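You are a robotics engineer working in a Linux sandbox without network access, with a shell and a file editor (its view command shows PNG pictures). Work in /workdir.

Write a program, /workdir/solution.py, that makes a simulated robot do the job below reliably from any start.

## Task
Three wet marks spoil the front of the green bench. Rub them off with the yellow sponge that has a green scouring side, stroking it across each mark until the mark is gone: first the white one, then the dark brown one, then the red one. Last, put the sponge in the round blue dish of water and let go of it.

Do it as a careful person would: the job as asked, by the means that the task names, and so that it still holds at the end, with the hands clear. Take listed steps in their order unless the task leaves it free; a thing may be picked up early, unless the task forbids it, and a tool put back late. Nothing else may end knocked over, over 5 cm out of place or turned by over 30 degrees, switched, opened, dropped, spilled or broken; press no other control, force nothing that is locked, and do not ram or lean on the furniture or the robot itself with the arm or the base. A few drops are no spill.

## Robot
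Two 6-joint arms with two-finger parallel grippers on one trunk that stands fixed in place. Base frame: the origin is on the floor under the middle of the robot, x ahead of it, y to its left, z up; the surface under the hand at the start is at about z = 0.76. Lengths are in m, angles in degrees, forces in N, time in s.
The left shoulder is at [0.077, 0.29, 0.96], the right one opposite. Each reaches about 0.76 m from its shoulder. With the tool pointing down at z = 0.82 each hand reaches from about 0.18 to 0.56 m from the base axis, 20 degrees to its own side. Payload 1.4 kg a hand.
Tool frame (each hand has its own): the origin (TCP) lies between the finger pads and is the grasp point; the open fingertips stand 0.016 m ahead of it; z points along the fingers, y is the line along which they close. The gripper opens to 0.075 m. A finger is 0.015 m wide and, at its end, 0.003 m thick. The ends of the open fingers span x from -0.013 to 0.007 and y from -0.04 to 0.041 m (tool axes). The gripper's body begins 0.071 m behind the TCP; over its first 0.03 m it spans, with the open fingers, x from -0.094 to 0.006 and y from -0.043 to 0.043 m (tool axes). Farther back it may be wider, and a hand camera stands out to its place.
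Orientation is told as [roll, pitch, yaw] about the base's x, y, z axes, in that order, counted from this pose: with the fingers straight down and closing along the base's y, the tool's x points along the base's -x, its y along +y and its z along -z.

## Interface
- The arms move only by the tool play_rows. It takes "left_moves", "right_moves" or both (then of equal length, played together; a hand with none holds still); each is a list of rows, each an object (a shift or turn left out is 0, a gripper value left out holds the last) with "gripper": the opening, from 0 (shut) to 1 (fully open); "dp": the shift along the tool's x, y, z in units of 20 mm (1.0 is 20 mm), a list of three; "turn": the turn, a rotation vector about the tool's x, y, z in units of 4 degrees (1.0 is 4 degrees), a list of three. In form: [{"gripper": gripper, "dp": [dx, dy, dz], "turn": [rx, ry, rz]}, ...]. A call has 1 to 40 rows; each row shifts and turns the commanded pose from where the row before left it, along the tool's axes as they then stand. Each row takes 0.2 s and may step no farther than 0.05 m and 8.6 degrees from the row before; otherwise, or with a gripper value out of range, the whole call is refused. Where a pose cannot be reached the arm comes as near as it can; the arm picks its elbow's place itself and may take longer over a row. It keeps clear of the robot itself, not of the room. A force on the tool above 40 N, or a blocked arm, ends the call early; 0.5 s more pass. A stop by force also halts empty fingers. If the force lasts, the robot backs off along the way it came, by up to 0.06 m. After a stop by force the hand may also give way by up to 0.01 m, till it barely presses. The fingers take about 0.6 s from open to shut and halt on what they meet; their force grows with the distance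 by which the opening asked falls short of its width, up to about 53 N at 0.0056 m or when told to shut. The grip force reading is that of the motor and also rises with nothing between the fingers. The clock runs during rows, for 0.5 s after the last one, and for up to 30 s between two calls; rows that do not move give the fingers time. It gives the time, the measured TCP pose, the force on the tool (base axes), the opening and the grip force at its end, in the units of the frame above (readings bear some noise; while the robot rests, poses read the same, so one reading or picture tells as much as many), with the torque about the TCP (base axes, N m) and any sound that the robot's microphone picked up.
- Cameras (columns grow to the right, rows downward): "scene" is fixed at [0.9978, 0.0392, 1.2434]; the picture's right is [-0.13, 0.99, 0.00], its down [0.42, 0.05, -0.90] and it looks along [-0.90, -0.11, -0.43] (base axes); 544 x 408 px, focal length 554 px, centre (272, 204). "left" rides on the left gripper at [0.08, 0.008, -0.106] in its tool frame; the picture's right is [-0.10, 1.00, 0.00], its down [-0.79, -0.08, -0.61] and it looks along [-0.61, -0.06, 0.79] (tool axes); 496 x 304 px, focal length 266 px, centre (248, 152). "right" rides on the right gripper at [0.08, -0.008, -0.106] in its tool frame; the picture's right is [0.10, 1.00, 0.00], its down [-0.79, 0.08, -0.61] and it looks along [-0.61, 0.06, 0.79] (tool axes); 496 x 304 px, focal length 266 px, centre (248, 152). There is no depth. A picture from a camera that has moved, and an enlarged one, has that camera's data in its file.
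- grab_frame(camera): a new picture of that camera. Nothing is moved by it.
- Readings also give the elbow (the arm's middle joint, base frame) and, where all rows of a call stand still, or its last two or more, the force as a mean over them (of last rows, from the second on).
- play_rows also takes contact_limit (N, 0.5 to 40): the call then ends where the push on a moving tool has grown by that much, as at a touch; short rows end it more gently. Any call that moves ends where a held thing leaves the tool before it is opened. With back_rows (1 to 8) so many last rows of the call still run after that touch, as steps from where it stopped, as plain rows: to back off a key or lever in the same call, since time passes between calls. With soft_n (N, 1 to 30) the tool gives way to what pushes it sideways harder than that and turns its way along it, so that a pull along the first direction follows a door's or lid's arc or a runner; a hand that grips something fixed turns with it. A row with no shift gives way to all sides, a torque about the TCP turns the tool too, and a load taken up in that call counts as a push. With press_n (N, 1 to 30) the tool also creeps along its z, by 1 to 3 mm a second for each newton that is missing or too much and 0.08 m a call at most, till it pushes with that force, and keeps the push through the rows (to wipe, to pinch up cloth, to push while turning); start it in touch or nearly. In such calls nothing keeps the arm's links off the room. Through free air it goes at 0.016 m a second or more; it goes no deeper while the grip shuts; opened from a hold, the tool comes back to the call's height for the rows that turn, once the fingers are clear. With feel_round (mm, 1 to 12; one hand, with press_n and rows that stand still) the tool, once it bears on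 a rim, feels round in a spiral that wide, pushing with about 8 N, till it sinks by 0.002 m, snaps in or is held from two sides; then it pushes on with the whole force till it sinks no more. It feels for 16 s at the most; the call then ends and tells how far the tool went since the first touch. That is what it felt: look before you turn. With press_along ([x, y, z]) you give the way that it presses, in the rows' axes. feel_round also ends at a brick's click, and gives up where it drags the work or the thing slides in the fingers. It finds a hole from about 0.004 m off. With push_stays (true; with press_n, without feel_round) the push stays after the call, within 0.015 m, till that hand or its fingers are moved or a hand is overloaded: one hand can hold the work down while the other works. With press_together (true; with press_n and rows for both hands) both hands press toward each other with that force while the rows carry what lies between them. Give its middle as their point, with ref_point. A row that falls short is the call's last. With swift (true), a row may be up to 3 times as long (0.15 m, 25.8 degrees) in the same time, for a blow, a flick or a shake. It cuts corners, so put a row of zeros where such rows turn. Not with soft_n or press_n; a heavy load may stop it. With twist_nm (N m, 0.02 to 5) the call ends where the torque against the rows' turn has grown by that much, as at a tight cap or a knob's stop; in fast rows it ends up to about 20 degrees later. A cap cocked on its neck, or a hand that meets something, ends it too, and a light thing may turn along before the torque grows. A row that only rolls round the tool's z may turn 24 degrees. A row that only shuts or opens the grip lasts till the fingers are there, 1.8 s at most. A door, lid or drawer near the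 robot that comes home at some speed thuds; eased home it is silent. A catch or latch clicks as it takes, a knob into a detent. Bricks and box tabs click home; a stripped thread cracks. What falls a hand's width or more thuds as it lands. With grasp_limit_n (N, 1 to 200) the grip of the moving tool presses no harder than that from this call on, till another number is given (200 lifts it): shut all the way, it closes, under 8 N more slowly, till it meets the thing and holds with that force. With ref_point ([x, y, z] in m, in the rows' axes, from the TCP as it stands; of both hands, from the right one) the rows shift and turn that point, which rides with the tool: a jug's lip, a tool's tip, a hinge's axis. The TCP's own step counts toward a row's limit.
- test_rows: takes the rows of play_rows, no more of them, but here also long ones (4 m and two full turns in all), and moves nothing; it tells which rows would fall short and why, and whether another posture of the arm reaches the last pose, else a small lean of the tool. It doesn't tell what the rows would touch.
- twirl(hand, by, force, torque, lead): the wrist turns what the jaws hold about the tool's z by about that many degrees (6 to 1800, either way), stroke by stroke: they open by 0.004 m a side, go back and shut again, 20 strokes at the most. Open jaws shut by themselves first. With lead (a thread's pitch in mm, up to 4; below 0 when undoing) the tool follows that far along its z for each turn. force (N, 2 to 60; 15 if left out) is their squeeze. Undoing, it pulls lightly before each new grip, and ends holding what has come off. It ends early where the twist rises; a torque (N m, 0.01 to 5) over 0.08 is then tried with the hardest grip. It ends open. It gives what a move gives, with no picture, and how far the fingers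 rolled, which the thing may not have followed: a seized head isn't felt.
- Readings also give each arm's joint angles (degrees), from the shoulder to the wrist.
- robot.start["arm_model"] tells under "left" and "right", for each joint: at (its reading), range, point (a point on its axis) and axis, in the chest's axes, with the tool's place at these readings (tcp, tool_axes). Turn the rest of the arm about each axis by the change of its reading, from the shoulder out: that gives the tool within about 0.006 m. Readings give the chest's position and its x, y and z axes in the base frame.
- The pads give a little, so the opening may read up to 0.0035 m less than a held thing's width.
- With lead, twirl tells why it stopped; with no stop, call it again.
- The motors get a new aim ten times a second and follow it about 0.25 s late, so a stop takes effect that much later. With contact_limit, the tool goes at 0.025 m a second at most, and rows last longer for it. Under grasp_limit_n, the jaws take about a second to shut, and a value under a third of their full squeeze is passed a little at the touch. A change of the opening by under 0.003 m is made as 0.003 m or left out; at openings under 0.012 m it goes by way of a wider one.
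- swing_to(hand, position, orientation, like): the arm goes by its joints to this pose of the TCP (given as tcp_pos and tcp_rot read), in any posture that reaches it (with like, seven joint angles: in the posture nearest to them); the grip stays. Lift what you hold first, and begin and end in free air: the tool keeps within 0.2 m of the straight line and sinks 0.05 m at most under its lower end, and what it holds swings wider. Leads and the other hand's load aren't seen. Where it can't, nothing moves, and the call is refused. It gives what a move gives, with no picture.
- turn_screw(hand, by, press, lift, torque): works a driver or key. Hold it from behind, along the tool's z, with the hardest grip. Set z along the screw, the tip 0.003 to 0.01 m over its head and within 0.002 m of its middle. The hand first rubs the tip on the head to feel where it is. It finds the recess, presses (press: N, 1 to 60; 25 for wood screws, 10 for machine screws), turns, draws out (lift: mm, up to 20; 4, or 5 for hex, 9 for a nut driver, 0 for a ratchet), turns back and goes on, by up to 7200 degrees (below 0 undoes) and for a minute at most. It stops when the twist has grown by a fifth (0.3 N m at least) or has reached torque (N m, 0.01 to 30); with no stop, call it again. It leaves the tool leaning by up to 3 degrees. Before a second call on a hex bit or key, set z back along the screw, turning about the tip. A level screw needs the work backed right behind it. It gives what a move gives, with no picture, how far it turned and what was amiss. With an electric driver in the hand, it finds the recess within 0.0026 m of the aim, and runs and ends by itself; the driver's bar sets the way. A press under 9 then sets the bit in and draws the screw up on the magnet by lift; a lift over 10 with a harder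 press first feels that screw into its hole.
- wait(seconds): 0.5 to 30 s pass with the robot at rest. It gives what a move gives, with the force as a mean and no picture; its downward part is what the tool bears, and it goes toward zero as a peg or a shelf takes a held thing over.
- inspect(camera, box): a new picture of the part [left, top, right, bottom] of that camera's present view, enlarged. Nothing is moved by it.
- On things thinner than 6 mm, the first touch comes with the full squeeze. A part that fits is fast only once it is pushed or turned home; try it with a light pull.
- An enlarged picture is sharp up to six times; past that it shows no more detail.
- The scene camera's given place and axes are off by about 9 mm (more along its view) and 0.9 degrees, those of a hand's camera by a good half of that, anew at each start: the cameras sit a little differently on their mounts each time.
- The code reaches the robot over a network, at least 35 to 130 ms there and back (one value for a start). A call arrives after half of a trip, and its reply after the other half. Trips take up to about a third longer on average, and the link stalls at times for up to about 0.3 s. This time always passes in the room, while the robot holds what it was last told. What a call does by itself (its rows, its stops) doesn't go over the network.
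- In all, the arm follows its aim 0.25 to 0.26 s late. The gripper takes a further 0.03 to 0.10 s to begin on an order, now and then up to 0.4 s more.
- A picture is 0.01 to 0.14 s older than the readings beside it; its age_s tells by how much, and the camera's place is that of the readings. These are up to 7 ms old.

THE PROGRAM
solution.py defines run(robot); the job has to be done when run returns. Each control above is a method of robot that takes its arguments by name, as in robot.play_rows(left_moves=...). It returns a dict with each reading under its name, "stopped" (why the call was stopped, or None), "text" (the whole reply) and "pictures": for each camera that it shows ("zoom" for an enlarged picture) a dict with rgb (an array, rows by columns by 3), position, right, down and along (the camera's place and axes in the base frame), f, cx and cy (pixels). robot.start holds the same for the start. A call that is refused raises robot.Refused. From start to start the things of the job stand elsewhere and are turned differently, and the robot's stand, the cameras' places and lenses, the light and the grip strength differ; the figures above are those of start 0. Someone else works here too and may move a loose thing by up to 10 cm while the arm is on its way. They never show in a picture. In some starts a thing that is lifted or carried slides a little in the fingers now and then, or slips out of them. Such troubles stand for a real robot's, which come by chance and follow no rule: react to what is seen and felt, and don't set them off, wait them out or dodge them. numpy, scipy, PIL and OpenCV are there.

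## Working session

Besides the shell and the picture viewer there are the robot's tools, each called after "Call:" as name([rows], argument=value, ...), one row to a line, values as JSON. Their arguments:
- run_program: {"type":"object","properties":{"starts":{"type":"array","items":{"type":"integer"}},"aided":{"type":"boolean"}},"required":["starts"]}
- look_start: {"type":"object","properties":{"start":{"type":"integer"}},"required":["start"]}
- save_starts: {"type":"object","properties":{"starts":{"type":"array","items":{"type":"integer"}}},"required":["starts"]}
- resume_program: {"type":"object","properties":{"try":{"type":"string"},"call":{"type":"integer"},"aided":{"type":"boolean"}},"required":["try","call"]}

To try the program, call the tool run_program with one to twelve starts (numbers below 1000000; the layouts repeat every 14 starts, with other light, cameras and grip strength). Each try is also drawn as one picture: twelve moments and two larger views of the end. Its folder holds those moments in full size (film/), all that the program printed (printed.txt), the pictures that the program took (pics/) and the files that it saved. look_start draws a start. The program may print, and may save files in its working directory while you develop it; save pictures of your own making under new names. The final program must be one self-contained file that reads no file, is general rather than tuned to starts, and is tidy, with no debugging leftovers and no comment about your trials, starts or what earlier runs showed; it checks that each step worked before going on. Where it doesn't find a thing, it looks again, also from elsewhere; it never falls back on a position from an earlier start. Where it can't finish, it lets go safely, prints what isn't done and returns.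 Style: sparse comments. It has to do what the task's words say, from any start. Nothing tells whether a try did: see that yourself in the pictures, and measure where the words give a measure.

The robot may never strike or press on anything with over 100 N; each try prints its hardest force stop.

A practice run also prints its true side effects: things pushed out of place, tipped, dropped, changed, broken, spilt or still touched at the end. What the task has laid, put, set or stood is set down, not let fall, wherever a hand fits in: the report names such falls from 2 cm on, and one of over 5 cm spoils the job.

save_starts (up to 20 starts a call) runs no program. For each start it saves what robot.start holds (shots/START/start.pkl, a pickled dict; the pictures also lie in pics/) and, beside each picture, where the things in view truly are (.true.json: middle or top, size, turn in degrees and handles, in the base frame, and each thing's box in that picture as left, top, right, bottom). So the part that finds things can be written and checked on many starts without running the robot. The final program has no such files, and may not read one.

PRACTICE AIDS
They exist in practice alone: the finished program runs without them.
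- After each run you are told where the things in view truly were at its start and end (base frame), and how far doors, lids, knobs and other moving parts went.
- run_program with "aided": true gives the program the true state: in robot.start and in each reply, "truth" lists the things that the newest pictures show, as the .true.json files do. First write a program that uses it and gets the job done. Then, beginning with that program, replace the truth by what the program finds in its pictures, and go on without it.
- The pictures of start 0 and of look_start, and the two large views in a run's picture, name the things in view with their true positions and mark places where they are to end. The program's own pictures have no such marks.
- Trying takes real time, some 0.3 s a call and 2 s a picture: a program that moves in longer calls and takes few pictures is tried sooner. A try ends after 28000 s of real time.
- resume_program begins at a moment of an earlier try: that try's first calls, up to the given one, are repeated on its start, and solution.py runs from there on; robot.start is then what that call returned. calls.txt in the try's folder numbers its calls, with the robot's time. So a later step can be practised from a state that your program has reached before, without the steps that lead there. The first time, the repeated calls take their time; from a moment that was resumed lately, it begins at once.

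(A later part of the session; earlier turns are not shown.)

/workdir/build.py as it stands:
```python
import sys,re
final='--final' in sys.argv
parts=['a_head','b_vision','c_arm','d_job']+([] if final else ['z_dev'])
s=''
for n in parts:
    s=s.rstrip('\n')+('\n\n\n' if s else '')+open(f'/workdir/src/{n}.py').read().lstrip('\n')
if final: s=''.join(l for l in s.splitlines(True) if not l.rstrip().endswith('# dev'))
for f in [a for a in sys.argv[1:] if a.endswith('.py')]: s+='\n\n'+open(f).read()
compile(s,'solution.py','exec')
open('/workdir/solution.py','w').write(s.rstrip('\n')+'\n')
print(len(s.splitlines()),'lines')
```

```bash
cd /workdir && sed -n 1,420p src/d_job.py
```

```text
class Watch:
    """The view of one place from the hand that does not hold the sponge."""

    def __init__(self, arm, place, eye):
        self.arm, self.eye, self.level = arm, eye, place[2]
        self.aim(place)

    def aim(self, place):
        self.place = at_height(place, BENCH_Z)
        self.whole = self.arm.look(at_height(place, self.level), self.eye)

    def zoom(self):
        uv = project(self.whole, self.place + np.r_[circle(0.125), circle(0.1, 0.1)])
        size = self.whole["rgb"].shape[1::-1]
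        return self.arm.picture(np.r_[uv.min(0), uv.max(0)].clip(0, size * 2).astype(int).tolist())

    def patch(self):
        x, y = self.place[:2]
        patch = Patch(self.zoom(), (x - 0.1, x + 0.1, y - 0.1, y + 0.1), 0.001)
        dev_patch("", patch)  # dev
        return patch


# ---------------------------------------------------------------- the job

class Job:
    def __init__(self, robot):
        self.robot = robot
        self.arms = [Arm(robot, "left"), Arm(robot, "right")]
        self.todo = list(ORDER) + ["dish"]
        self.places = {}
        self.dish_in_scene = None
        self.touched = set()
        self.holder, self.lie = None, "flat"
        self.setbacks = 0

    def other(self, arm):
        return self.arms[arm is self.arms[0]]

    def do(self):
        upset = False
        while self.todo and self.setbacks < 20:
            dev_state(self)  # dev
            try:
                if upset:
                    self.regroup()
                upset = False
                self.step()
                print("done:", self.todo.pop(0))
            except Trouble as trouble:
                dev("TROUBLE", trouble)  # dev
                print("setback:", trouble)
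                upset = True
                self.setbacks += 1

    def step(self):
        if not self.places:
            self.survey(ORDER + ("sponge", "dish"))
        self.follow_dish()
        if self.todo[0] != "dish":
            self.wipe(self.hand_for_next(), self.todo[0])
        elif not self.stowed():
            self.stow(self.hand_for_next())
            if not self.stowed():
                raise Trouble("the sponge is not in the dish")

    def regroup(self):
        holder = self.holder
        if holder and not holder.holds():
            self.places["sponge"], self.holder = at_height(holder.held_at, BENCH_Z), None
        for arm in self.arms:
            if arm is not self.holder and arm.width < 0.07:
                arm.grip(1)
            if arm.pose[2] < GRIP_Z + 0.04:
                arm.move(np.r_[arm.pose[:2], GRIP_Z + 0.06, arm.pose[3:]], step=0.012)
        if holder:
            self.other(holder).park()

    def leave(self):
        """Let go of whatever is still held and take both hands out of the way."""
        def let_go():
            if self.holder:
                self.lay_down(self.holder, [])

        def let_go_here():
            if self.holder:
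                self.set_down(self.holder, self.holder.floor)

        for action in (self.regroup, let_go, let_go_here, *(arm.park for arm in self.arms)):
            with suppress(Trouble):
                action()

    # Finding things

    def scene(self):
        return self.robot.grab_frame(camera="scene")["pictures"]["scene"]

    def survey(self, names):
        views = []
        for eye, targets in SURVEY:
            for arm in self.arms:
                for target in targets if arm is not self.holder else ():
                    pic = arm.look(*np.array([target, eye]) * [1, arm.sign, 1])
                    views.append((pic, 0.07, sightings(pic)))
            pic = self.scene()
            dev_seen({})  # dev
            places = locate(views + [(pic, 0.02, sightings(pic))])
            dev("survey", places)  # dev
            if all(name in places for name in names):
                self.places.update({name: places[name] for name in names})
                if "dish" in names:
                    self.dish_in_scene = find_dish(pic)
                return
        raise Trouble("could not find: " + ", ".join(name for name in names if name not in places))

    def follow_dish(self):
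        """Take over any shift of the dish that the fixed camera shows; tells whether there was one."""
        before, seen = self.dish_in_scene, find_dish(self.scene())
        dev_seen({})  # dev
        moved = before is not None and seen is not None and apart(seen, before) > 0.015
        if moved:
            dev("dish shifted", seen - before)  # dev
            self.places["dish"] = self.places["dish"] + seen - before
        if moved or before is None:
            self.dish_in_scene = seen
        return moved

    def look_for_sponge(self, arm):
        """The sponge as this hand's camera sees it from near by."""
        self.other(arm).park()
        for swing, tilt, distance in ((0, 40, 0.27), (0, 40, 0.4), (-arm.sign * 35, 35, 0.36)):
            place = self.places["sponge"]
            line = turn(0, -tilt, arm.outward(place) + swing) @ [0, 0, -distance]
            sponge = find_sponge(arm.look(place, place - line))
            if sponge:
                self.places["sponge"] = at_height(sponge.place, BENCH_Z)
                if sponge.seen > 0.8:
                    return sponge
        if sponge:
            return sponge
        arm.park()
        self.survey(("sponge",))
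        raise Trouble("the sponge was not where it was last seen")

    # Choosing hands and poses

    def room(self, pose):
        """Gap between the hand's camera or body and the dish."""
        points = pose[:3] + HAND[:, :3] @ tool_axes(pose).T
        beside = apart(points, self.places["dish"]) - DISH_RIM - 0.035
        return (np.maximum(beside, points[:, 2] - BENCH_Z - DISH_HEIGHT) - HAND[:, 3]).min()

    def best_stance(self, arm, name, tilt):
        """The margin of the easiest pose for holding the sponge on a place, and that pose."""
        place, best = self.places[name] + arm.bias, (-np.inf, None)
        for swing in (0, 15, -15, 30, -30, 45, -45):
            pose = stance(place, GRIP_Z, arm.outward(place) + swing, tilt)
            ease = min(arm.spare(pose), 0.05 if name == "dish" else 0.02 + self.room(pose))
            if ease > best[0] + 0.003:
                best = ease, pose
            if ease >= 0.05:
                break
        return best

    def best_grasp(self, arm, place, yaw, errands):
        """The margin of the easiest pose for taking a sponge that lies so, and that pose."""
        best = (-np.inf, None)
        for tilt in TILTS:
            later = min([self.best_stance(arm, name, tilt)[0] for name in errands], default=0.05)
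            nearer = arm.outward(place) + wrap(yaw - arm.outward(place), 180)
            for heading in (nearer, nearer - 180 * np.sign(nearer - arm.outward(place))):
                pose = stance(place, GRIP_Z, heading, tilt)
                way = [shifted(pose, ahead, 0, up - APPROACH[-1][1]) for ahead, up in APPROACH]
                ease = min(min(arm.spare(p), 0.02 + self.room(p)) for p in way)
                score = ease + min(later, 0.05) - (ease < 0.01)
                if score > best[0] + 0.005:
                    best = score, ease, pose
        return best[1:]

    def share_out(self, sponge=None):
        """Which hand takes the sponge up and to each place still to do, with few changes of hands."""
        def strain(arm, name):
            if name == "sponge":
                ease = self.best_grasp(arm, sponge.place, sponge.yaw, [])[0]
            else:
                ease = max(self.best_stance(arm, name, tilt)[0] for tilt in TILTS)
            return 35 * (0.05 - ease) + 10 * (ease < 0.005)

        names = (["sponge"] if sponge else []) + self.todo
        strains = {(arm, name): strain(arm, name) for arm in self.arms for name in names}

        def cost(hands):
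            chain = hands if sponge else (self.holder,) + hands
            changes = sum(1 - 0.1 * k for k in range(1, len(chain)) if chain[k] is not chain[k - 1])
            return changes + sum(strains[pair] for pair in zip(hands, names))

        hands = min(product(self.arms, repeat=len(names)), key=cost)
        dev("share", [(n, h.side, round(strains[h, n], 2), round(strains[self.other(h), n], 2)) for h, n in zip(hands, names)])  # dev
        return dict(zip(names, hands))

    def hand_for_next(self):
        """The hand for the next place, with the sponge well in it."""
        if not self.holder:
            self.take(min(self.arms, key=lambda arm: apart(arm.base, self.places["sponge"])))
        hands, name = self.share_out(), self.todo[0]
        arm = hands[name]
        if self.holder is not arm or self.best_stance(arm, name, arm.tilt)[0] < 0 or self.slid(arm):
            self.lay_down(arm, [name for name in self.todo if hands[name] is arm])
            self.take(arm)
        if self.holder is not arm:
            raise Trouble("the sponge did not change hands")
        return arm

    # Taking and leaving the sponge

    def take(self, looker):
        sponge = self.look_for_sponge(looker)
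        hands = self.share_out(sponge)
        arm = hands["sponge"]
        if arm is not looker:
            sponge = self.look_for_sponge(arm)
        errands = [name for name in self.todo if hands[name] is arm]
        ease, grasp = self.best_grasp(arm, sponge.place, sponge.yaw, errands)
        dev("pick", arm.side, sponge.lie, sponge.place, sponge.yaw, ease, grasp)  # dev
        if sponge.lie == "edge" or ease < 0:
            self.nudge(arm, sponge)
            raise Trouble("the sponge lay badly for taking")
        self.approach(arm, sponge, grasp)
        arm.grip(SQUEEZE)
        arm.tilt, arm.floor, arm.held_at = -grasp[4], arm.pose[2], arm.pose[:3]
        arm.askew = arm.pose[3:5] - grasp[3:5]
        self.holder, self.lie = arm, sponge.lie
        dev_truth("gripped", arm)  # dev
        arm.held_view = arm.sponge_in_view()
        arm.move(shifted(arm.command, up=0.045), step=0.012)
        self.check_hold(arm)

    def nudge(self, arm, sponge):
        """Push over a sponge that stands on edge, or draw round one that lies across the arm's reach."""
        along, across = turn(yaw=sponge.yaw).T[:2]
        outward = sponge.place - arm.base
        along, across = np.copysign(1, -along @ outward) * along, np.copysign(1, across @ outward) * across
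        if sponge.lie == "edge":
            start, z = sponge.place + 0.055 * across, BENCH_Z + 0.06
        else:
            start, z = sponge.place + 0.03 * along + 0.065 * across, GRIP_Z + 0.005
        poses = [stance(start, z, arm.outward(start), tilt) for tilt in TILTS]
        pose = next((p for p in poses if arm.reaches(shifted(p, up=0.05), 0.005)), None)
        if pose is None or apart(start, self.places["dish"]) < DISH_RIM + 0.03:
            raise Trouble("the sponge is out of reach")
        arm.grip(0)
        arm.travel(shifted(pose, up=0.05), z + 0.08)
        arm.settle(pose, 0.005, tries=3)
        arm.move(arm.command - np.r_[0.085 * across, 0, 0, 0], step=0.008)
        arm.move(shifted(arm.command, up=0.07), step=0.012)

    def approach(self, arm, sponge, grasp):
        """Bring the open fingers round the sponge, steering by the hand's camera."""
        if not arm.travel(shifted(grasp, APPROACH[0][0], 0, APPROACH[0][1]), GRIP_Z + 0.1):
            raise Trouble("the way to the sponge is blocked")
        centre, axes = sponge.place, turn(yaw=grasp[5])
        for stage, (ahead, up) in enumerate(APPROACH):
            close = stage > 1
            for attempt in range(4):
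                level = turn(yaw=bearing(axes[:, 0])) @ axes.T
                shift = level @ (centre + axes @ [ahead, 0, up] - arm.pose[:3])
                dev("servo", stage, attempt, turn(yaw=-grasp[5]) @ shift)  # dev
                within = [0.007, 0.003, 0.004] if close else 0.012
                if attempt and np.all(np.abs(turn(yaw=-grasp[5]) @ shift) < within):
                    break
                if stage or attempt:
                    goal = np.r_[arm.pose[:3] + shift, angles(axes @ turn(0, grasp[4], 0))]
                    arm.settle(goal, 0.003 if close else 0.008, tries=2)
                fit = self.refit(arm, sponge.lie, centre, axes, close)
                if apart(fit.centre, centre) > (0.025 if stage else 0.06):
                    self.places["sponge"] = at_height(fit.place, BENCH_Z)
                    raise Trouble("the sponge has moved")
                centre, axes = fit.centre, fit.axes

    def refit(self, arm, lie, centre, axes, close):
        pic = arm.picture()
        colours = Colours(pic)
        mask = sponge_mask(pic, colours)
        if mask is None:
            raise Trouble("the sponge is out of sight")
        if close:
            fit = Sponge(pic, colours, mask, lie, (centre, 0), known_axes=axes)
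        else:
            fit = Sponge(pic, colours, mask, lie, (centre, bearing(axes[:, 0])))
        dev("refit", fit.centre, angles(fit.axes), round(fit.match, 2), round(fit.seen, 2), round(fit.cost, 2), fit.sound)  # dev
        if not fit.sound or fit.match < (0.4 if close else 0.7):
            raise Trouble("the sponge does not lie as it did")
        return fit

    def check_hold(self, arm):
        if not arm.holds():
            dev_truth("lost", arm)  # dev
            raise Trouble("the sponge is not in the hand")
        arm.held_at = arm.pose[:3]

    def slid(self, arm):
        """Whether the sponge no longer sits in the fingers as it was taken."""
        same = overlap(arm.sponge_in_view(), arm.held_view)
        dev("overlap", round(same, 2), arm.squeeze, arm.width)  # dev
        return same < 0.5 or arm.squeeze < 5

    def carry(self, arm, goal):
        """Take the sponge to a pose, low over the bench but clear of the dish."""
        way = np.linspace(arm.command, goal, 8)
        near = any(apart(p, self.places["dish"]) < 0.17 or self.room(p) < 0.02 for p in way)
        arrived = arm.travel(goal, arm.floor + (0.085 if near else 0.045))
        self.check_hold(arm)
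        if not arrived:
            raise Trouble("the way is blocked")

    def touch_down(self, arm, level):
        """Lower the sponge till the hand stops following; gives the hand's lag in free air."""
        arm.move(shifted(arm.command, up=level + 0.016 - arm.pose[2]), step=0.006)
        lag = arm.pose[2] - arm.command[2]
        while arm.pose[2] - arm.command[2] < lag + 0.007:
            self.check_hold(arm)
            lag = min(lag, arm.pose[2] - arm.command[2])
            if arm.pose[2] < level - 0.04 or not arm.move(shifted(arm.command, up=-0.008), step=0.005):
                raise Trouble("the sponge did not come to rest where it should")
            dev("lowering", arm.pose[2], arm.pose[2] - arm.command[2], lag, DEV["reply"][arm.side + "_force"])  # dev
        self.check_hold(arm)
        dev_truth("touch", arm)  # dev
        if arm.pose[2] > level + 0.025:
            raise Trouble("something is under the sponge")
        return lag

    def set_down(self, arm, level):
        for _ in range(3):
            self.touch_down(arm, level)
            # The joints' slack is taken up before opening, or a finger would swerve into the sponge
            rest = arm.pose[2]
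            while arm.pose[2] < rest + 0.003 and arm.command[2] < rest + 0.03:
                if not arm.move(shifted(arm.command, up=0.005), step=0.005):
                    break
            self.check_hold(arm)
            dev_truth("release", arm)  # dev
            arm.grip(1)
            self.places["sponge"], self.holder = at_height(arm.pose[:3] - arm.bias, BENCH_Z), None
            low, views = arm.command, []
            for up in (0.03, 0.055):
                arm.move(shifted(low, up=up), step=0.006)
                views.append(arm.sponge_in_view())
            dev("left behind", overlap(*views), [v.sum() for v in views], (arm.pose - low)[:3])  # dev
            if views[1].sum() < 3000 or overlap(*views) < 0.7:
                break
            arm.move(shifted(low, up=-0.01), step=0.006)
            arm.grip(SQUEEZE)
            self.holder = arm
            arm.move(shifted(low, up=0.02), step=0.006)
        else:
            raise Trouble("the sponge clings to a finger")
        arm.move(shifted(low, up=0.1), step=0.015)

    def free_spot(self, giver, taker, errands):
        """A pose that leaves the sponge on clear bench, where the taker can get it."""
        known = np.array([p[:2] for p in self.places.values()], np.float32)
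        marks = [self.places[name] for name in self.todo[:-1]]
        low, high = known.min(0) - 0.03, known.max(0) + 0.03
        spots = [np.array([x, y, BENCH_Z]) for x in np.arange(low[0], high[0], 0.02)
                 for y in np.arange(low[1], high[1], 0.02)
                 if cv2.pointPolygonTest(cv2.convexHull(known), (x, y), True) > -0.025]
        spots = [p for p in spots if apart(p, self.places["dish"]) > 0.175]
        spots.sort(key=lambda p: max(apart(p, giver.base), apart(p, taker.base)))
        best = (-np.inf, None)
        for spot, swing in product(spots, (0, 20, -20, 40, -40)):
            heading = (giver.outward(spot) + taker.outward(spot)) / 2 + swing
            pose = stance(spot, GRIP_Z, heading, giver.tilt)
            lane = [shifted(pose, ahead) for ahead in (0.02, -0.02, -0.07)]
            ease = min([apart(p, mark) - 0.055 for p in lane for mark in marks] + [0.02 + self.room(pose)])
            if ease > best[0]:
                ease = min(ease, giver.spare(shifted(pose, up=0.05)))
            if ease > best[0]:
                ease = min(ease, self.best_grasp(taker, spot, heading, errands)[0])
            if ease > best[0]:
                best = ease, pose
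            if ease > 0.035:
                break
        if best[0] < 0:
            raise Trouble("no free spot for changing the grip")
        return best[1]

    def lay_down(self, taker, errands):
        giver = self.holder
        self.other(giver).park()
        pose = giver.holding(self.free_spot(giver, taker, errands))
        pose[:3] += giver.bias
        dev("lay down", pose)  # dev
        self.carry(giver, shifted(pose, up=0.04))
        giver.settle(shifted(pose, up=0.04), 0.006, tries=2)
        self.set_down(giver, giver.floor)

    # Steering the sponge by the other hand's camera

    def watches(self, arm, place):
        """One view of a place after the other, from wherever the hand can get to."""
        eyes = [at_height(place, BENCH_Z) + [-back, arm.sign * aside, up] for back, aside, up in WATCH_FROM]
        eyes = [eye for eye in eyes if arm.spare(arm.viewpoint(place, eye), 0.03) > 0.02
                and arm.reaches(arm.viewpoint(place, eye), -0.03)] or eyes
        for eye in np.roll(eyes, -(self.setbacks // 3), axis=0):
            yield Watch(arm, place, eye)

    def miss(self, arm, pic, target):
        """The level shift that would bring the held sponge over a place of this picture."""
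        self.check_hold(arm)
        level = BENCH_Z + SPONGE[2] / 2 + max(0, arm.pose[2] - arm.floor - 0.003)
        seen = find_held_sponge(pic, self.lie, arm.pose[5], at_height(target, level))
        if seen is None:
            raise Trouble("the sponge is not to be seen in the hand")
        dev("miss", turn(yaw=-arm.pose[5]) @ (target - seen))  # dev
        return np.r_[(target - seen)[:2], 0, 0, 0, 0]

    def line_up(self, arm, watch, target, hover):
        """Bring the hovering sponge over a watched place; gives the shift that is still missing."""
```

```bash
cd /workdir && sed -n 420,900p src/d_job.py
```

```text
        """Bring the hovering sponge over a watched place; gives the shift that is still missing."""
        for attempt in range(4):
            miss = self.miss(arm, watch.zoom(), target)
            if np.linalg.norm(miss) < 0.006 or attempt == 3:
                return miss
            goal = np.r_[(arm.pose + miss)[:2], hover[2:]]
            arm.settle(arm.within_reach(goal), 0.004, tries=2)

    # Wiping

    def watch_mark(self, arm, colour):
        """A view of a mark, centred on it as that camera sees it."""
        place = self.places[colour]
        for watch in self.watches(arm, place):
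            for _ in range(3):
                seen = [p for name, p, _ in find_marks(watch.whole) if name == colour and apart(p, place) < 0.12]
                if not seen:
                    break
                found = min(seen, key=lambda p: apart(p, place))
                if apart(found, watch.place) < 0.035:
                    watch.place = found
                    return watch
                watch.aim(found)
            if colour in self.touched:
                return watch
        raise Trouble(f"the {colour} mark is not to be seen")

    def wipe(self, arm, colour):
        pose = arm.holding(self.best_stance(arm, colour, arm.tilt)[1])
        aside = shifted(pose, -0.045, arm.sign * 0.065, 0.08)
        self.carry(arm, aside)
        watch = self.watch_mark(self.other(arm), colour)
        others = [self.places[name] - self.places[colour] + watch.place for name in self.todo[1:-1]]
        stain = Stain(watch.patch(), watch.place, others, colour not in self.touched)
        spot, blind_rounds = watch.place, 0
        for _ in range(10):
            blind = spot is None
            blind_rounds += blind
            spot = watch.place if blind else spot
            path = self.path(colour, pose[5], spot - watch.place, ALL_OVER if blind else TO_AND_FRO)
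            self.rub(arm, watch, pose, colour, path)
            self.carry(arm, aside)
            spot, changed = stain.remains(watch.patch(), spot)
            if spot is None and blind and (not changed or blind_rounds > 2):
                return
            if self.follow_dish() and self.room(pose) < -0.02:
                raise Trouble("the dish is in the way")
        if stain.blot:
            raise Trouble(f"the {colour} mark has not come off")

    def path(self, colour, heading, spot, pattern):
        """A pattern about a spot, as shifts from the mark, kept off the dish and the marks to come."""
        def clear(shift):
            for name in self.todo[1:]:
                offset = np.abs(turn(yaw=-heading) @ (self.places[name] - self.places[colour] - shift))
                gap = np.linalg.norm(np.maximum(offset - np.array(SPONGE) / 2, 0)[:2])
                if gap < (DISH_RIM if name == "dish" else 0.038):
                    return False
            return np.linalg.norm(shift) < 0.095

        def farthest(start, end):
            return next(filter(clear, np.linspace(end, start, 12)), start)

        spot = farthest(np.zeros(3), spot)
        points = [farthest(spot, spot + turn(yaw=heading) @ [*end, 0]) for end in pattern]
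        return points if apart(points[0], spot) > 0.008 else points[1:]

    def rub(self, arm, watch, pose, colour, path):
        """Set the sponge on a path and stroke along it. The pose for the mark is corrected in place."""
        landing = np.r_[path[0], 0, 0, 0]
        hover = shifted(pose, up=0.035) + landing
        self.carry(arm, hover)
        self.line_up(arm, watch, watch.place + path[0], hover)
        self.touched.add(colour)
        lag = self.touch_down(arm, arm.floor)
        arm.floor = arm.pose[2]
        miss = self.miss(arm, watch.zoom(), watch.place + path[0])
        if np.linalg.norm(miss) > 0.06:
            raise Trouble("the sponge is not on the mark")
        pose[:3] = (arm.pose + miss - landing)[:3]
        arm.bias = at_height(pose[:3] - self.places[colour], 0)
        pressed = shifted(pose, up=-lag - PRESS)
        arm.move(np.r_[arm.command[:2], pressed[2], arm.command[3:]], step=0.004, rest=4)
        for start, end in zip(path, path[1:]):
            if apart(start, end) > 0.005 and not self.stroke(arm, pressed + np.r_[end, 0, 0, 0], end - start):
                pressed[2] += 0.003
        arm.move(np.r_[arm.pose[:2], arm.floor + 0.04, pose[3:]], step=0.012)
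        self.check_hold(arm)

    def stroke(self, arm, goal, way):
        """One stroke, leading by as much as friction has held the hand back that way before."""
        kind = round((bearing(way) - goal[5]) / 90) % 4
        lead = arm.leads[kind]
        ran = arm.move(arm.within_reach(shifted(goal, *lead[:2]) + np.r_[0, 0, 0, lead[3:]]), step=0.01)
        self.check_hold(arm)
        dev("stroke", kind, turn(yaw=-goal[5]) @ (arm.pose - goal)[:3], arm.pose[3:] - goal[3:], lead, arm.squeeze, DEV["reply"][arm.side + "_force"], ran)  # dev
        if ran:
            behind = np.r_[turn(yaw=-goal[5]) @ (arm.command - arm.pose)[:3], (arm.command - arm.pose)[3:]]
            span = np.array([0.012, 0.012, 0, 2, 2, 0])
            lead[:] = (0.3 * lead + 0.7 * behind).clip(LEADS[kind] - span, LEADS[kind] + span)
        return ran

    # Putting the sponge away

    def watch_dish(self, arm):
        for watch in self.watches(arm, self.places["dish"] + [0, 0, 0.04]):
            for _ in range(3):
                found = find_dish(watch.whole)
                if found is None:
                    break
                if apart(found, watch.place) < 0.04:
                    watch.place = at_height(found, BENCH_Z)
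                    return watch, found
                watch.aim(found)
        self.survey(("dish",))
        raise Trouble("the dish was not where it was last seen")

    def stow(self, arm):
        self.other(arm).park()
        hover = shifted(arm.holding(self.best_stance(arm, "dish", arm.tilt)[1]), up=0.08)
        self.carry(arm, shifted(hover, up=0.005))
        if self.follow_dish():
            raise Trouble("the dish has moved")
        watch, dish = self.watch_dish(self.other(arm))
        arm.settle(hover, 0.004, tries=2)
        closer = find_dish(watch.zoom())
        dish = dish if closer is None else closer
        miss = self.line_up(arm, watch, dish, hover)
        dev_truth("hover", arm)  # dev
        self.places["dish"] = at_height((arm.pose + miss)[:3] - arm.bias, BENCH_Z)
        if np.linalg.norm(miss) > 0.015 or self.follow_dish():
            raise Trouble("the sponge is not over the dish")
        self.set_down(arm, arm.floor + 0.007)

    def stowed(self):
        """Whether the sponge lies in the dish, out of the hands."""
        if self.holder or apart(self.places["sponge"], self.places["dish"]) > 0.15:
            return False
        nearer = min(self.arms, key=lambda arm: apart(arm.pose, self.places["dish"]))
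        nearer.park()
        watch, dish = self.watch_dish(self.other(nearer))
        return lies_in_dish(watch.zoom(), dish)


def run(robot):
    dev_start(robot)  # dev
    job = Job(robot)
    try:  # dev
        job.do()  # dev
        job.leave()  # dev
    finally:  # dev
        dev_end(job)  # dev
    return print("not done:", job.todo) if job.todo else None  # dev
    job.do()
    job.leave()
    if job.todo:
        print("not done:", ", ".join(job.todo))
```

```bash
cd /workdir && ls runs | tail -12; cat dev/pat.py; cat dev/pics.py; cat dev/ed.py; grep -v -E "servo|refit|lowering|held fit" runs/020_start26/log.txt | cut -c1-230 | head -120
```

```text
014_start5
015_start5
016_start0
017_start0
018_start0
019_start0
020_start2
020_start20
020_start21
020_start23
020_start25
020_start26
import sys,pickle,cv2,numpy as np
sys.path.insert(0,'/workdir'); import solution as S
rows=[]
for d in sys.argv[2:]:
    L=pickle.load(open(f'runs/{d}/log.pkl','rb'))['patches']; ims=[]
    for n,c,pic,lo,hi in L:
        p=S.Patch(pic,(lo[0],hi[0],lo[1],hi[1]),.001); im=p.redraw(pic['rgb'])[:199,:199,::-1].copy()
        cv2.putText(im,f'{d[9:]}: {n}',(2,12),0,.4,(0,255,255),1); ims.append(cv2.resize(im,(160,160),interpolation=cv2.INTER_AREA))
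    rows+= [ims[k:k+12] for k in range(0,len(ims),12)]
W=max(len(r) for r in rows)
cv2.imwrite(sys.argv[1],np.vstack([np.hstack(r+[r[0]*0]*(W-len(r))) for r in rows]))
import sys,pickle,cv2,numpy as np
out,d,cols,scale=sys.argv[1],sys.argv[2],int(sys.argv[3]),float(sys.argv[4])
L=pickle.load(open(f'runs/{d}/log.pkl','rb'))['pics']; ims=[]
sel=sys.argv[5:]
def want(n,t):
    for s in sel:
        if '-' in s:
            a,b=map(int,s.split('-'))
            if a<=n<=b: return True
        elif s.isdigit():
            if n==int(s): return True
        elif s in t: return True
for n,t,pic,pose,tr in L:
    if want(n,t):
        im=cv2.resize(pic['rgb'][...,::-1],None,fx=scale,fy=scale,interpolation=cv2.INTER_AREA).copy()
        cv2.putText(im,f'{n} {t}',(3,14),0,.45,(0,255,255),1); ims.append(im)
H=max(i.shape[0] for i in ims);W=max(i.shape[1] for i in ims)
ims=[cv2.copyMakeBorder(i,0,H-i.shape[0],0,W-i.shape[1],0) for i in ims]
while len(ims)%cols: ims.append(ims[0]*0)
cv2.imwrite(out,np.vstack([np.hstack(ims[k:k+cols]) for k in range(0,len(ims),cols)]))
def sub(path, old, new, count=1):
    s=open('/workdir/src/'+path+'.py').read()
    assert old in s, (path, old[:80])
    open('/workdir/src/'+path+'.py','w').write(s.replace(old,new,count))
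[9 7.8] survey {'white': array([0.5949, 0.1514, 0.76  ]), 'brown': array([0.6277, 0.0315, 0.76  ]), 'red': array([0.4983, 0.1004, 0.76  ]), 'sponge': array([0.535 , 0.2398, 0.76  ]), 'dish': array([ 0.5162, -0.201 ,  0.76  ])}
[14 13.6] share [('sponge', 'left', 0.0, 14.03), ('white', 'left', 0.0, 13.32), ('brown', 'left', 0.88, 11.93), ('red', 'left', 0.0, 0.0), ('dish', 'right', 0.0, 12.62)]
[14 13.6] pick left flat [0.5192 0.2444 0.7755] 30.83878716943047 0.05 [  0.5192   0.2444   0.7825   0.     -40.      30.8388]
[29 27.6] STOP left stopped in row 2 (left hand): the held thing left the tool; the commanded pose is now the measured one [] [  0.538    0.2442   0.772    4.3385 -34.3933  28.3168] [  0.5409   0.2432   0.7782   4.     -35.2     2
[31 28.8] gripped left [  0.5409   0.2432   0.7781   4.     -35.2     28.8   ] err [ 0.      0.     -0.0001] 0.0291 11.5 sponge [0.539, 0.24, 0.778] zs [0.766 0.766 0.767 0.766] rel [-0.0032 -0.0019 -0.0001] dish-sponge [-0.023 -0
[33 30.3] share [('white', 'left', 0.0, 13.32), ('brown', 'left', 0.88, 11.93), ('red', 'left', 0.0, 0.0), ('dish', 'right', 0.0, 12.62)]
[34 30.3] overlap 0.76 11.0 0.0291
[40 37.9] miss [ 0.0021 -0.0001 -0.0499]
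[46 43.2] touch left [  0.6202   0.1447   0.7761   3.8    -36.5    -15.5   ] err [ 0.006  -0.0014  0.0164] 0.0291 12.5 sponge [0.618, 0.141, 0.778] zs [0.767 0.767 0.765 0.765] rel [-0.0011 -0.0042  0.0019] dish-sponge [-0.102 -0.
[47 43.2] miss [-0.0048  0.003  -0.0155]
[49 47.2] stroke 2 [0.0057 0.0001 0.0222] [-0.2    -0.7     0.0133] [-0.028  0.     0.     0.     7.     0.   ] 12.1 [0.8, -1.2, 2.2] True
[50 49.6] stroke 0 [0.001  0.0002 0.0205] [0.1    0.5    0.1133] [-0.004  0.     0.     0.     2.     0.   ] 11.9 [-13.7, 4.4, 6.0] True
[51 51.9] stroke 2 [0.0021 0.0002 0.0221] [ 0.2    -0.3    -0.1867] [-0.032 -0.     0.     0.14   7.49   0.   ] 11.6 [1.1, 0.1, 2.5] True
[52 54.1] stroke 0 [-0.0006  0.0009  0.02  ] [ 0.3     0.1    -0.0867] [-0.0047 -0.0002  0.     -0.07    1.65    0.    ] 12.1 [-13.6, 3.5, 7.5] True
[55 57.2] remains [(55, array([0.0032, 0.0206])), (10, array([0.0135, 0.017 ])), (4, array([-0.0142, -0.006 ]))] 2305 False
[58 58.7] miss [ 0.0005  0.0011 -0.0479]
[64 64.0] touch left [  0.6264   0.1683   0.7766   3.9    -36.6    -15.7   ] err [ 0.0069 -0.0012  0.0169] 0.0291 11.3 sponge [0.625, 0.166, 0.778] zs [0.768 0.768 0.765 0.766] rel [-0.0007 -0.0026  0.0014] dish-sponge [-0.109 -0.
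[65 64.0] miss [-0.0061  0.0005 -0.0155]
[67 68.2] stroke 2 [0.0002 0.0004 0.0211] [ 0.1     0.1    -0.0867] [-0.0335 -0.0002  0.      0.      7.7     0.    ] 11.9 [8.3, -3.1, 0.2] True
[68 70.6] stroke 0 [0.0002 0.0012 0.0187] [0.     0.3    0.0133] [-0.0043 -0.0008  0.     -0.28    1.58    0.    ] 12.2 [-10.4, 3.8, 5.3] True
[69 73.0] stroke 2 [0.0008 0.0008 0.0212] [ 0.3     0.2    -0.1867] [-0.0337 -0.0005  0.     -0.07    7.63    0.    ] 11.7 [6.9, -1.9, 1.3] True
[70 75.2] stroke 0 [ 0.0019 -0.0005  0.0186] [ 0.2    -0.1    -0.2867] [-0.0045 -0.0016  0.     -0.28    1.37    0.    ] 12.2 [-0.7, 0.3, 5.2] True
[73 78.3] remains [] 127 False
[77 80.6] miss [-0.0007 -0.0047 -0.047 ]
[83 85.9] touch left [  0.6242   0.1492   0.7765   3.7    -36.5    -15.6   ] err [ 0.0067 -0.0007  0.0154] 0.0291 11.5 sponge [0.623, 0.148, 0.778] zs [0.768 0.768 0.765 0.766] rel [-0.0008 -0.0015  0.0015] dish-sponge [-0.107 -0.
[84 85.9] miss [-0.0081 -0.003  -0.0155]
[86 90.1] stroke 2 [-0.0006  0.0013  0.0207] [-0.1     0.     -0.1867] [-0.0342 -0.001   0.     -0.28    7.49    0.    ] 11.7 [5.3, -1.3, 1.1] True
[87 91.7] stroke 1 [0.0061 0.     0.0198] [0.6    0.5    0.0133] [-0.014  0.015  0.     3.     5.     0.   ] 11.4 [-0.4, -3.7, 3.9] True
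[88 93.6] stroke 0 [0.0003 0.0006 0.0179] [ 0.3    -0.2    -0.2867] [-0.0058 -0.0012  0.     -0.42    1.44    0.    ] 12.4 [-5.4, 0.5, 3.9] True
[89 95.4] stroke 3 [0.0035 0.0027 0.0208] [-0.3     1.     -0.1867] [-0.014 -0.015  0.    -3.     5.     0.   ] 11.8 [-8.0, 4.9, 4.4] True
[90 97.3] stroke 2 [-0.0004 -0.0032  0.0206] [-0.6    -0.1     0.3133] [-0.0338 -0.0019  0.     -0.21    7.49    0.    ] 12.0 [7.4, -2.1, 1.2] True
[91 98.3] stroke 2 [ 0.0008 -0.0066  0.0203] [-0.8    -0.3     0.3133] [-0.0335  0.0003  0.      0.21    7.56    0.    ] 11.5 [6.1, -2.8, 1.5] True
[92 100.5] stroke 0 [-0.0007 -0.0047  0.0177] [-0.7     0.2    -0.1867] [-0.0059 -0.0017  0.     -0.63    1.58    0.    ] 12.4 [-11.4, 2.6, 6.7] True
[95 103.6] remains [] 24 False
[96 103.6] share [('brown', 'left', 0.88, 11.93), ('red', 'left', 0.0, 0.0), ('dish', 'right', 0.0, 12.45)]
[97 103.6] overlap 0.78 11.3 0.0291
[103 109.3] miss [ 0.0063 -0.0246 -0.0456]
[106 111.2] miss [ 0.0258  0.0204 -0.0404]
[108 112.5] miss [ 0.0221  0.0078 -0.0502]
[110 113.3] miss [ 0.022   0.0002 -0.0505]
[117 119.6] touch left [  0.6358   0.0354   0.7779   4.     -37.8    -25.    ] err [ 0.0045 -0.0015  0.0163] 0.0291 11.5 sponge [0.632, 0.03, 0.778] zs [0.768 0.768 0.765 0.766] rel [-0.0012 -0.0065  0.0001] dish-sponge [-0.116 -0
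[118 119.6] miss [ 0.0149 -0.0043 -0.0155]
[120 123.4] stroke 2 [-0.004   0.005   0.0212] [0.4    0.3    0.1548] [-0.0341  0.0049  0.      0.77    7.77    0.    ] 11.4 [8.6, -3.9, 0.9] True
[121 125.4] stroke 0 [-0.03    0.0032  0.0171] [0.3    0.4    0.0548] [-0.0055  0.0016  0.     -0.14    1.44    0.    ] 11.7 [-4.6, 2.2, 5.0] True
[122 127.1] stroke 2 [0.0001 0.0033 0.0209] [ 0.4     0.     -0.0452] [-0.0313  0.0014  0.      0.49    7.56    0.    ] 12.3 [10.9, -5.0, 1.0] True
[123 128.9] stroke 0 [-0.0208  0.0023  0.0138] [0.1    0.2    0.1548] [-0.0025 -0.0006  0.     -0.35    1.16    0.    ] 11.4 [-2.2, 1.0, 4.1] True
[126 132.2] remains [(156, array([-0.0276,  0.0529])), (8, array([-0.0706,  0.0621]))] 2959 False
[129 133.5] miss [ 0.0012 -0.0008 -0.0465]
[135 138.6] touch left [  0.6247   0.0773   0.7778   3.8    -36.5    -25.    ] err [ 0.0048 -0.0009  0.0149] 0.0291 11.7 sponge [0.623, 0.074, 0.778] zs [0.768 0.768 0.765 0.765] rel [-0.0001 -0.0037  0.0002] dish-sponge [-0.107 -
[136 138.6] miss [-0.0074 -0.0006 -0.0155]
[138 142.4] stroke 2 [0.0007 0.0009 0.0203] [ 0.3     0.1    -0.1452] [-0.0313 -0.0008  0.      0.21    7.56    0.    ] 12.1 [10.6, -4.3, 0.7] True
[139 144.4] stroke 0 [-0.0002  0.0009  0.0178] [ 0.     -0.1     0.0548] [-0.0034 -0.0022  0.     -0.42    1.02    0.    ] 12.5 [-8.4, 3.5, 5.3] True
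[140 146.6] stroke 2 [-0.0004  0.0018  0.0202] [ 0.3     0.1    -0.0452] [-0.0318 -0.0015  0.      0.      7.49    0.    ] 11.5 [11.3, -5.3, 0.6] True
[141 148.5] stroke 0 [0.0033 0.0014 0.0189] [ 0.     -0.6     0.0548] [-0.0033 -0.0029  0.     -0.42    1.09    0.    ] 12.0 [2.0, -1.3, 3.5] True
[144 151.4] remains [] 1882 False
[148 153.7] miss [ 0.0238 -0.0045 -0.0505]
[150 154.7] miss [ 0.0229 -0.0017 -0.0466]
[151 154.7] miss [ 0.0229 -0.0015 -0.0466]
[152 154.7] miss [ 0.0229 -0.0017 -0.0466]
[158 160.2] touch left [  0.6306   0.0306   0.777    3.9    -36.4    -25.1   ] err [ 0.0056 -0.001   0.0173] 0.0291 12.4 sponge [0.628, 0.028, 0.778] zs [0.767 0.768 0.765 0.765] rel [-0.0013 -0.0035  0.001 ] dish-sponge [-0.112 -
[159 160.2] miss [ 0.0178 -0.0004 -0.0155]
[161 163.9] stroke 2 [0.0016 0.0003 0.0222] [-0.2    -0.4     0.2548] [-0.0315 -0.0027  0.     -0.21    7.42    0.    ] 11.9 [7.9, -3.4, 1.0] True
[162 165.2] stroke 1 [ 0.0022 -0.0011  0.021 ] [ 0.3    -0.5    -0.1452] [-0.0183  0.015   0.      2.58    4.65    0.    ] 12.4 [7.1, -6.1, 2.6] True
[163 166.8] stroke 0 [-0.0345 -0.0036 -0.0001] [-0.1     2.5    -0.1452] [-0.0055 -0.0038  0.     -0.42    1.51    0.    ] 11.6 [-2.8, 0.5, 1.4] True
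[164 168.6] stroke 3 [-0.0272 -0.0001  0.0225] [-0.2     0.     -0.0452] [-0.0165 -0.0169  0.     -2.79    4.3     0.    ] 11.8 [-5.0, 4.5, 3.6] True
[165 170.1] stroke 2 [0.0086 0.0005 0.0311] [-0.3    -2.6     0.3548] [-0.0327 -0.003   0.     -0.07    7.7     0.    ] 12.5 [4.6, -0.5, 2.0] True
[166 171.7] stroke 1 [-0.0016 -0.0015  0.0223] [0.1    0.8    0.1548] [-0.0198  0.0157  0.      2.37    5.      0.    ] 11.5 [-1.5, -3.0, 3.3] True
[167 173.4] stroke 0 [-0.0189 -0.0031  0.0034] [-0.2     0.6    -0.2452] [ 0.0005 -0.0017  0.     -0.35    0.      0.    ] 12.2 [0.2, -0.5, 1.9] True
[170 176.6] remains [(338, array([-0.0322,  0.0554])), (5, array([-0.047,  0.063])), (4, array([-0.068 ,  0.0655]))] 1510 False
[173 177.9] miss [ 0.0152  0.0138 -0.0413]
[176 179.8] miss [-0.0149 -0.0108 -0.0463]
[179 181.6] miss [ 0.002  -0.0032 -0.0418]
[182 183.8] touch left [  0.6182   0.0837   0.8072   3.6    -36.5    -24.8   ] err [0.0029 0.0002 0.0037] 0.0291 11.1 sponge [0.618, 0.08, 0.805] zs [0.797 0.794 0.805 0.795] rel [ 0.0014 -0.0034 -0.0022] dish-sponge [-0.102 -0.27
[182 183.8] TROUBLE something is under the sponge
[185 187.9] share [('brown', 'left', 0.88, 11.93), ('red', 'left', 0.0, 0.0), ('dish', 'right', 0.0, 12.62)]
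[186 187.9] overlap 0.8 11.0 0.0291
[192 194.2] miss [ 0.0098 -0.0015 -0.038 ]
[194 195.2] miss [ 0.0303  0.0243 -0.0484]
[197 197.1] miss [ 0.0325  0.0128 -0.0539]
[200 198.9] miss [ 0.0355  0.0032 -0.0466]
[206 204.1] touch left [  0.646    0.0621   0.7796   4.3    -36.7    -25.6   ] err [ 0.0049 -0.0028  0.0151] 0.0291 11.3 sponge [0.643, 0.057, 0.779] zs [0.769 0.769 0.765 0.766] rel [-0.0005 -0.0059 -0.0006] dish-sponge [-0.127 -
[207 204.1] miss [ 0.0294 -0.0002 -0.0155]
[209 207.8] stroke 2 [-0.0077 -0.0013  0.0203] [ 0.6     1.8    -0.2893] [-0.0387 -0.0033  0.      0.14    9.      0.    ] 11.6 [9.6, -3.7, 1.4] True
[210 209.8] stroke 0 [-0.0298 -0.0009  0.0164] [ 0.3    -2.2    -0.1893] [ 0.0009  0.0006  0.     -0.21    0.      0.    ] 12.1 [10.1, -4.4, 2.0] True
[211 211.5] stroke 2 [-0.0035 -0.0008  0.0196] [ 0.3     0.5    -0.1893] [-0.0333 -0.0025  0.     -0.28    7.74    0.    ] 11.8 [5.0, -1.9, 0.2] True
[212 213.1] stroke 0 [-0.0372 -0.0015 -0.0047] [-0.3     2.5    -0.0893] [-0.0066 -0.0003  0.     -0.42    1.54    0.    ] 11.7 [11.2, -3.6, 0.0] True
[215 216.2] remains [(7, array([ 0.0237, -0.0399])), (7, array([ 0.024, -0.053])), (4, array([0.021 , 0.0555]))] 1165 False
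[219 218.5] miss [ 0.0704 -0.0068 -0.0548]
[222 220.3] miss [ 0.0708 -0.0001 -0.0461]
[223 220.3] miss [ 0.0709 -0.0001 -0.0461]
[224 220.3] miss [ 0.0712  0.001  -0.0461]
[230 225.5] touch left [  0.6319   0.0306   0.7774   4.2    -36.2    -25.2   ] err [ 0.0054 -0.0019  0.0147] 0.0291 12.3 sponge [0.629, 0.028, 0.778] zs [0.768 0.768 0.764 0.765] rel [-0.0015 -0.0036  0.0006] dish-sponge [-0.113 -
[231 225.5] miss [ 0.0677  0.0038 -0.0155]
[231 225.5] TROUBLE the sponge is not on the mark
[234 230.5] share [('brown', 'left', 1.23, 11.93), ('red', 'left', 0.0, 0.0), ('dish', 'right', 0.0, 12.45)]
[235 230.5] overlap 0.81 11.3 0.0291
[241 237.3] miss [ 0.0358  0.0004 -0.0521]
[243 238.2] miss [ 0.0376 -0.0002 -0.0456]
[244 238.2] miss [ 0.038  -0.0016 -0.0456]
[245 238.2] miss [ 0.038  -0.0016 -0.0456]
[250 242.5] touch left [  0.6424   0.063    0.7804   3.9    -35.9    -22.1   ] err [ 0.0045 -0.0019  0.0137] 0.0291 11.5 sponge [0.64, 0.06, 0.779] zs [0.769 0.769 0.765 0.766] rel [-0.0011 -0.0037 -0.0014] dish-sponge [-0.124 -0.
[251 242.5] miss [ 0.0331 -0.0022 -0.0155]
[253 246.1] stroke 2 [-0.0006  0.0009  0.0186] [-0.5     0.3     0.1647] [-0.0308 -0.0019  0.     -0.49    7.39    0.    ] 11.6 [10.2, -4.1, 1.1] True
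[254 247.7] stroke 0 [-0.037   0.0007  0.0171] [-0.1    -1.3     0.2647] [-0.0012 -0.0004  0.     -0.21    0.      0.    ] 11.9 [-5.0, 3.1, 4.3] True
[255 249.3] stroke 2 [-0.0003  0.0004  0.0187] [-0.2     0.1     0.2647] [-0.0304 -0.0025  0.     -0.14    7.18    0.    ] 12.2 [10.4, -4.5, 1.7] True
[256 251.0] stroke 0 [-0.0309  0.0016  0.0169] [ 0.     -0.9     0.1647] [-0.0036 -0.0007  0.     -0.14    0.91    0.    ] 12.2 [-7.2, 3.5, 5.3] True
[259 254.1] remains [(109, array([0.0024, 0.0712])), (20, array([ 0.0236, -0.0507])), (9, array([-0.053,  0.051])), (7, array([ 0.023, -0.036]))] 969 False
[262 255.5] miss [ 0.0171  0.0057 -0.0463]
[263 255.5] miss [ 0.0178  0.0058 -0.0463]
[264 255.5] miss [ 0.018   0.0073 -0.0463]
[267 257.2] miss [ 0.0179  0.0037 -0.0412]
[274 263.3] touch left [  0.6673   0.1287   0.7799   4.1    -36.7    -22.1   ] err [ 0.0028 -0.002   0.009 ] 0.0291 11.2 sponge [0.665, 0.124, 0.779] zs [0.771 0.769 0.765 0.767] rel [-0.0004 -0.0052 -0.0009] dish-sponge [-0.149 -
[275 263.3] miss [ 0.0114  0.0034 -0.0155]
[277 267.1] stroke 2 [-0.0047 -0.0026  0.014 ] [ 0.3     1.2    -0.6353] [-0.0302 -0.0027  0.      0.      7.11    0.    ] 11.6 [6.2, -1.8, 1.2] True
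[278 269.1] stroke 0 [-0.0259 -0.0025  0.0061] [ 0.1     1.2    -0.2353] [-0.0052 -0.0017  0.     -0.14    1.54    0.    ] 11.0 [-10.4, 3.8, 3.2] True
[279 270.8] stroke 2 [-0.0022 -0.0004  0.0141] [ 0.4     0.2    -0.5353] [-0.027  -0.0009  0.     -0.21    6.27    0.    ] 12.2 [-5.8, 0.8, 2.9] True
[280 272.8] stroke 0 [-0.0192 -0.0009 -0.0079] [-0.2     2.5    -0.1353] [-0.0025 -0.0017  0.     -0.21    0.7     0.    ] 11.4 [-10.7, 2.9, 1.4] True
[283 275.5] remains [(7, array([ 0.0216, -0.1242])), (5, array([-0.0548, -0.0204]))] 1203 False
[287 277.8] miss [ 0.0789 -0.0167 -0.0493]
[289 278.9] miss [ 0.0773 -0.0083 -0.0497]
```

```bash
cd /workdir && python build.py && python dev/pat.py /tmp/p26.png 020_start26 020_start25 020_start21 020_start23 020_start2 020_start20 && python -c "
import cv2; print(cv2.imread('/tmp/p26.png').shape)"
```

```text
1310 lines
(2240, 1920, 3)
```

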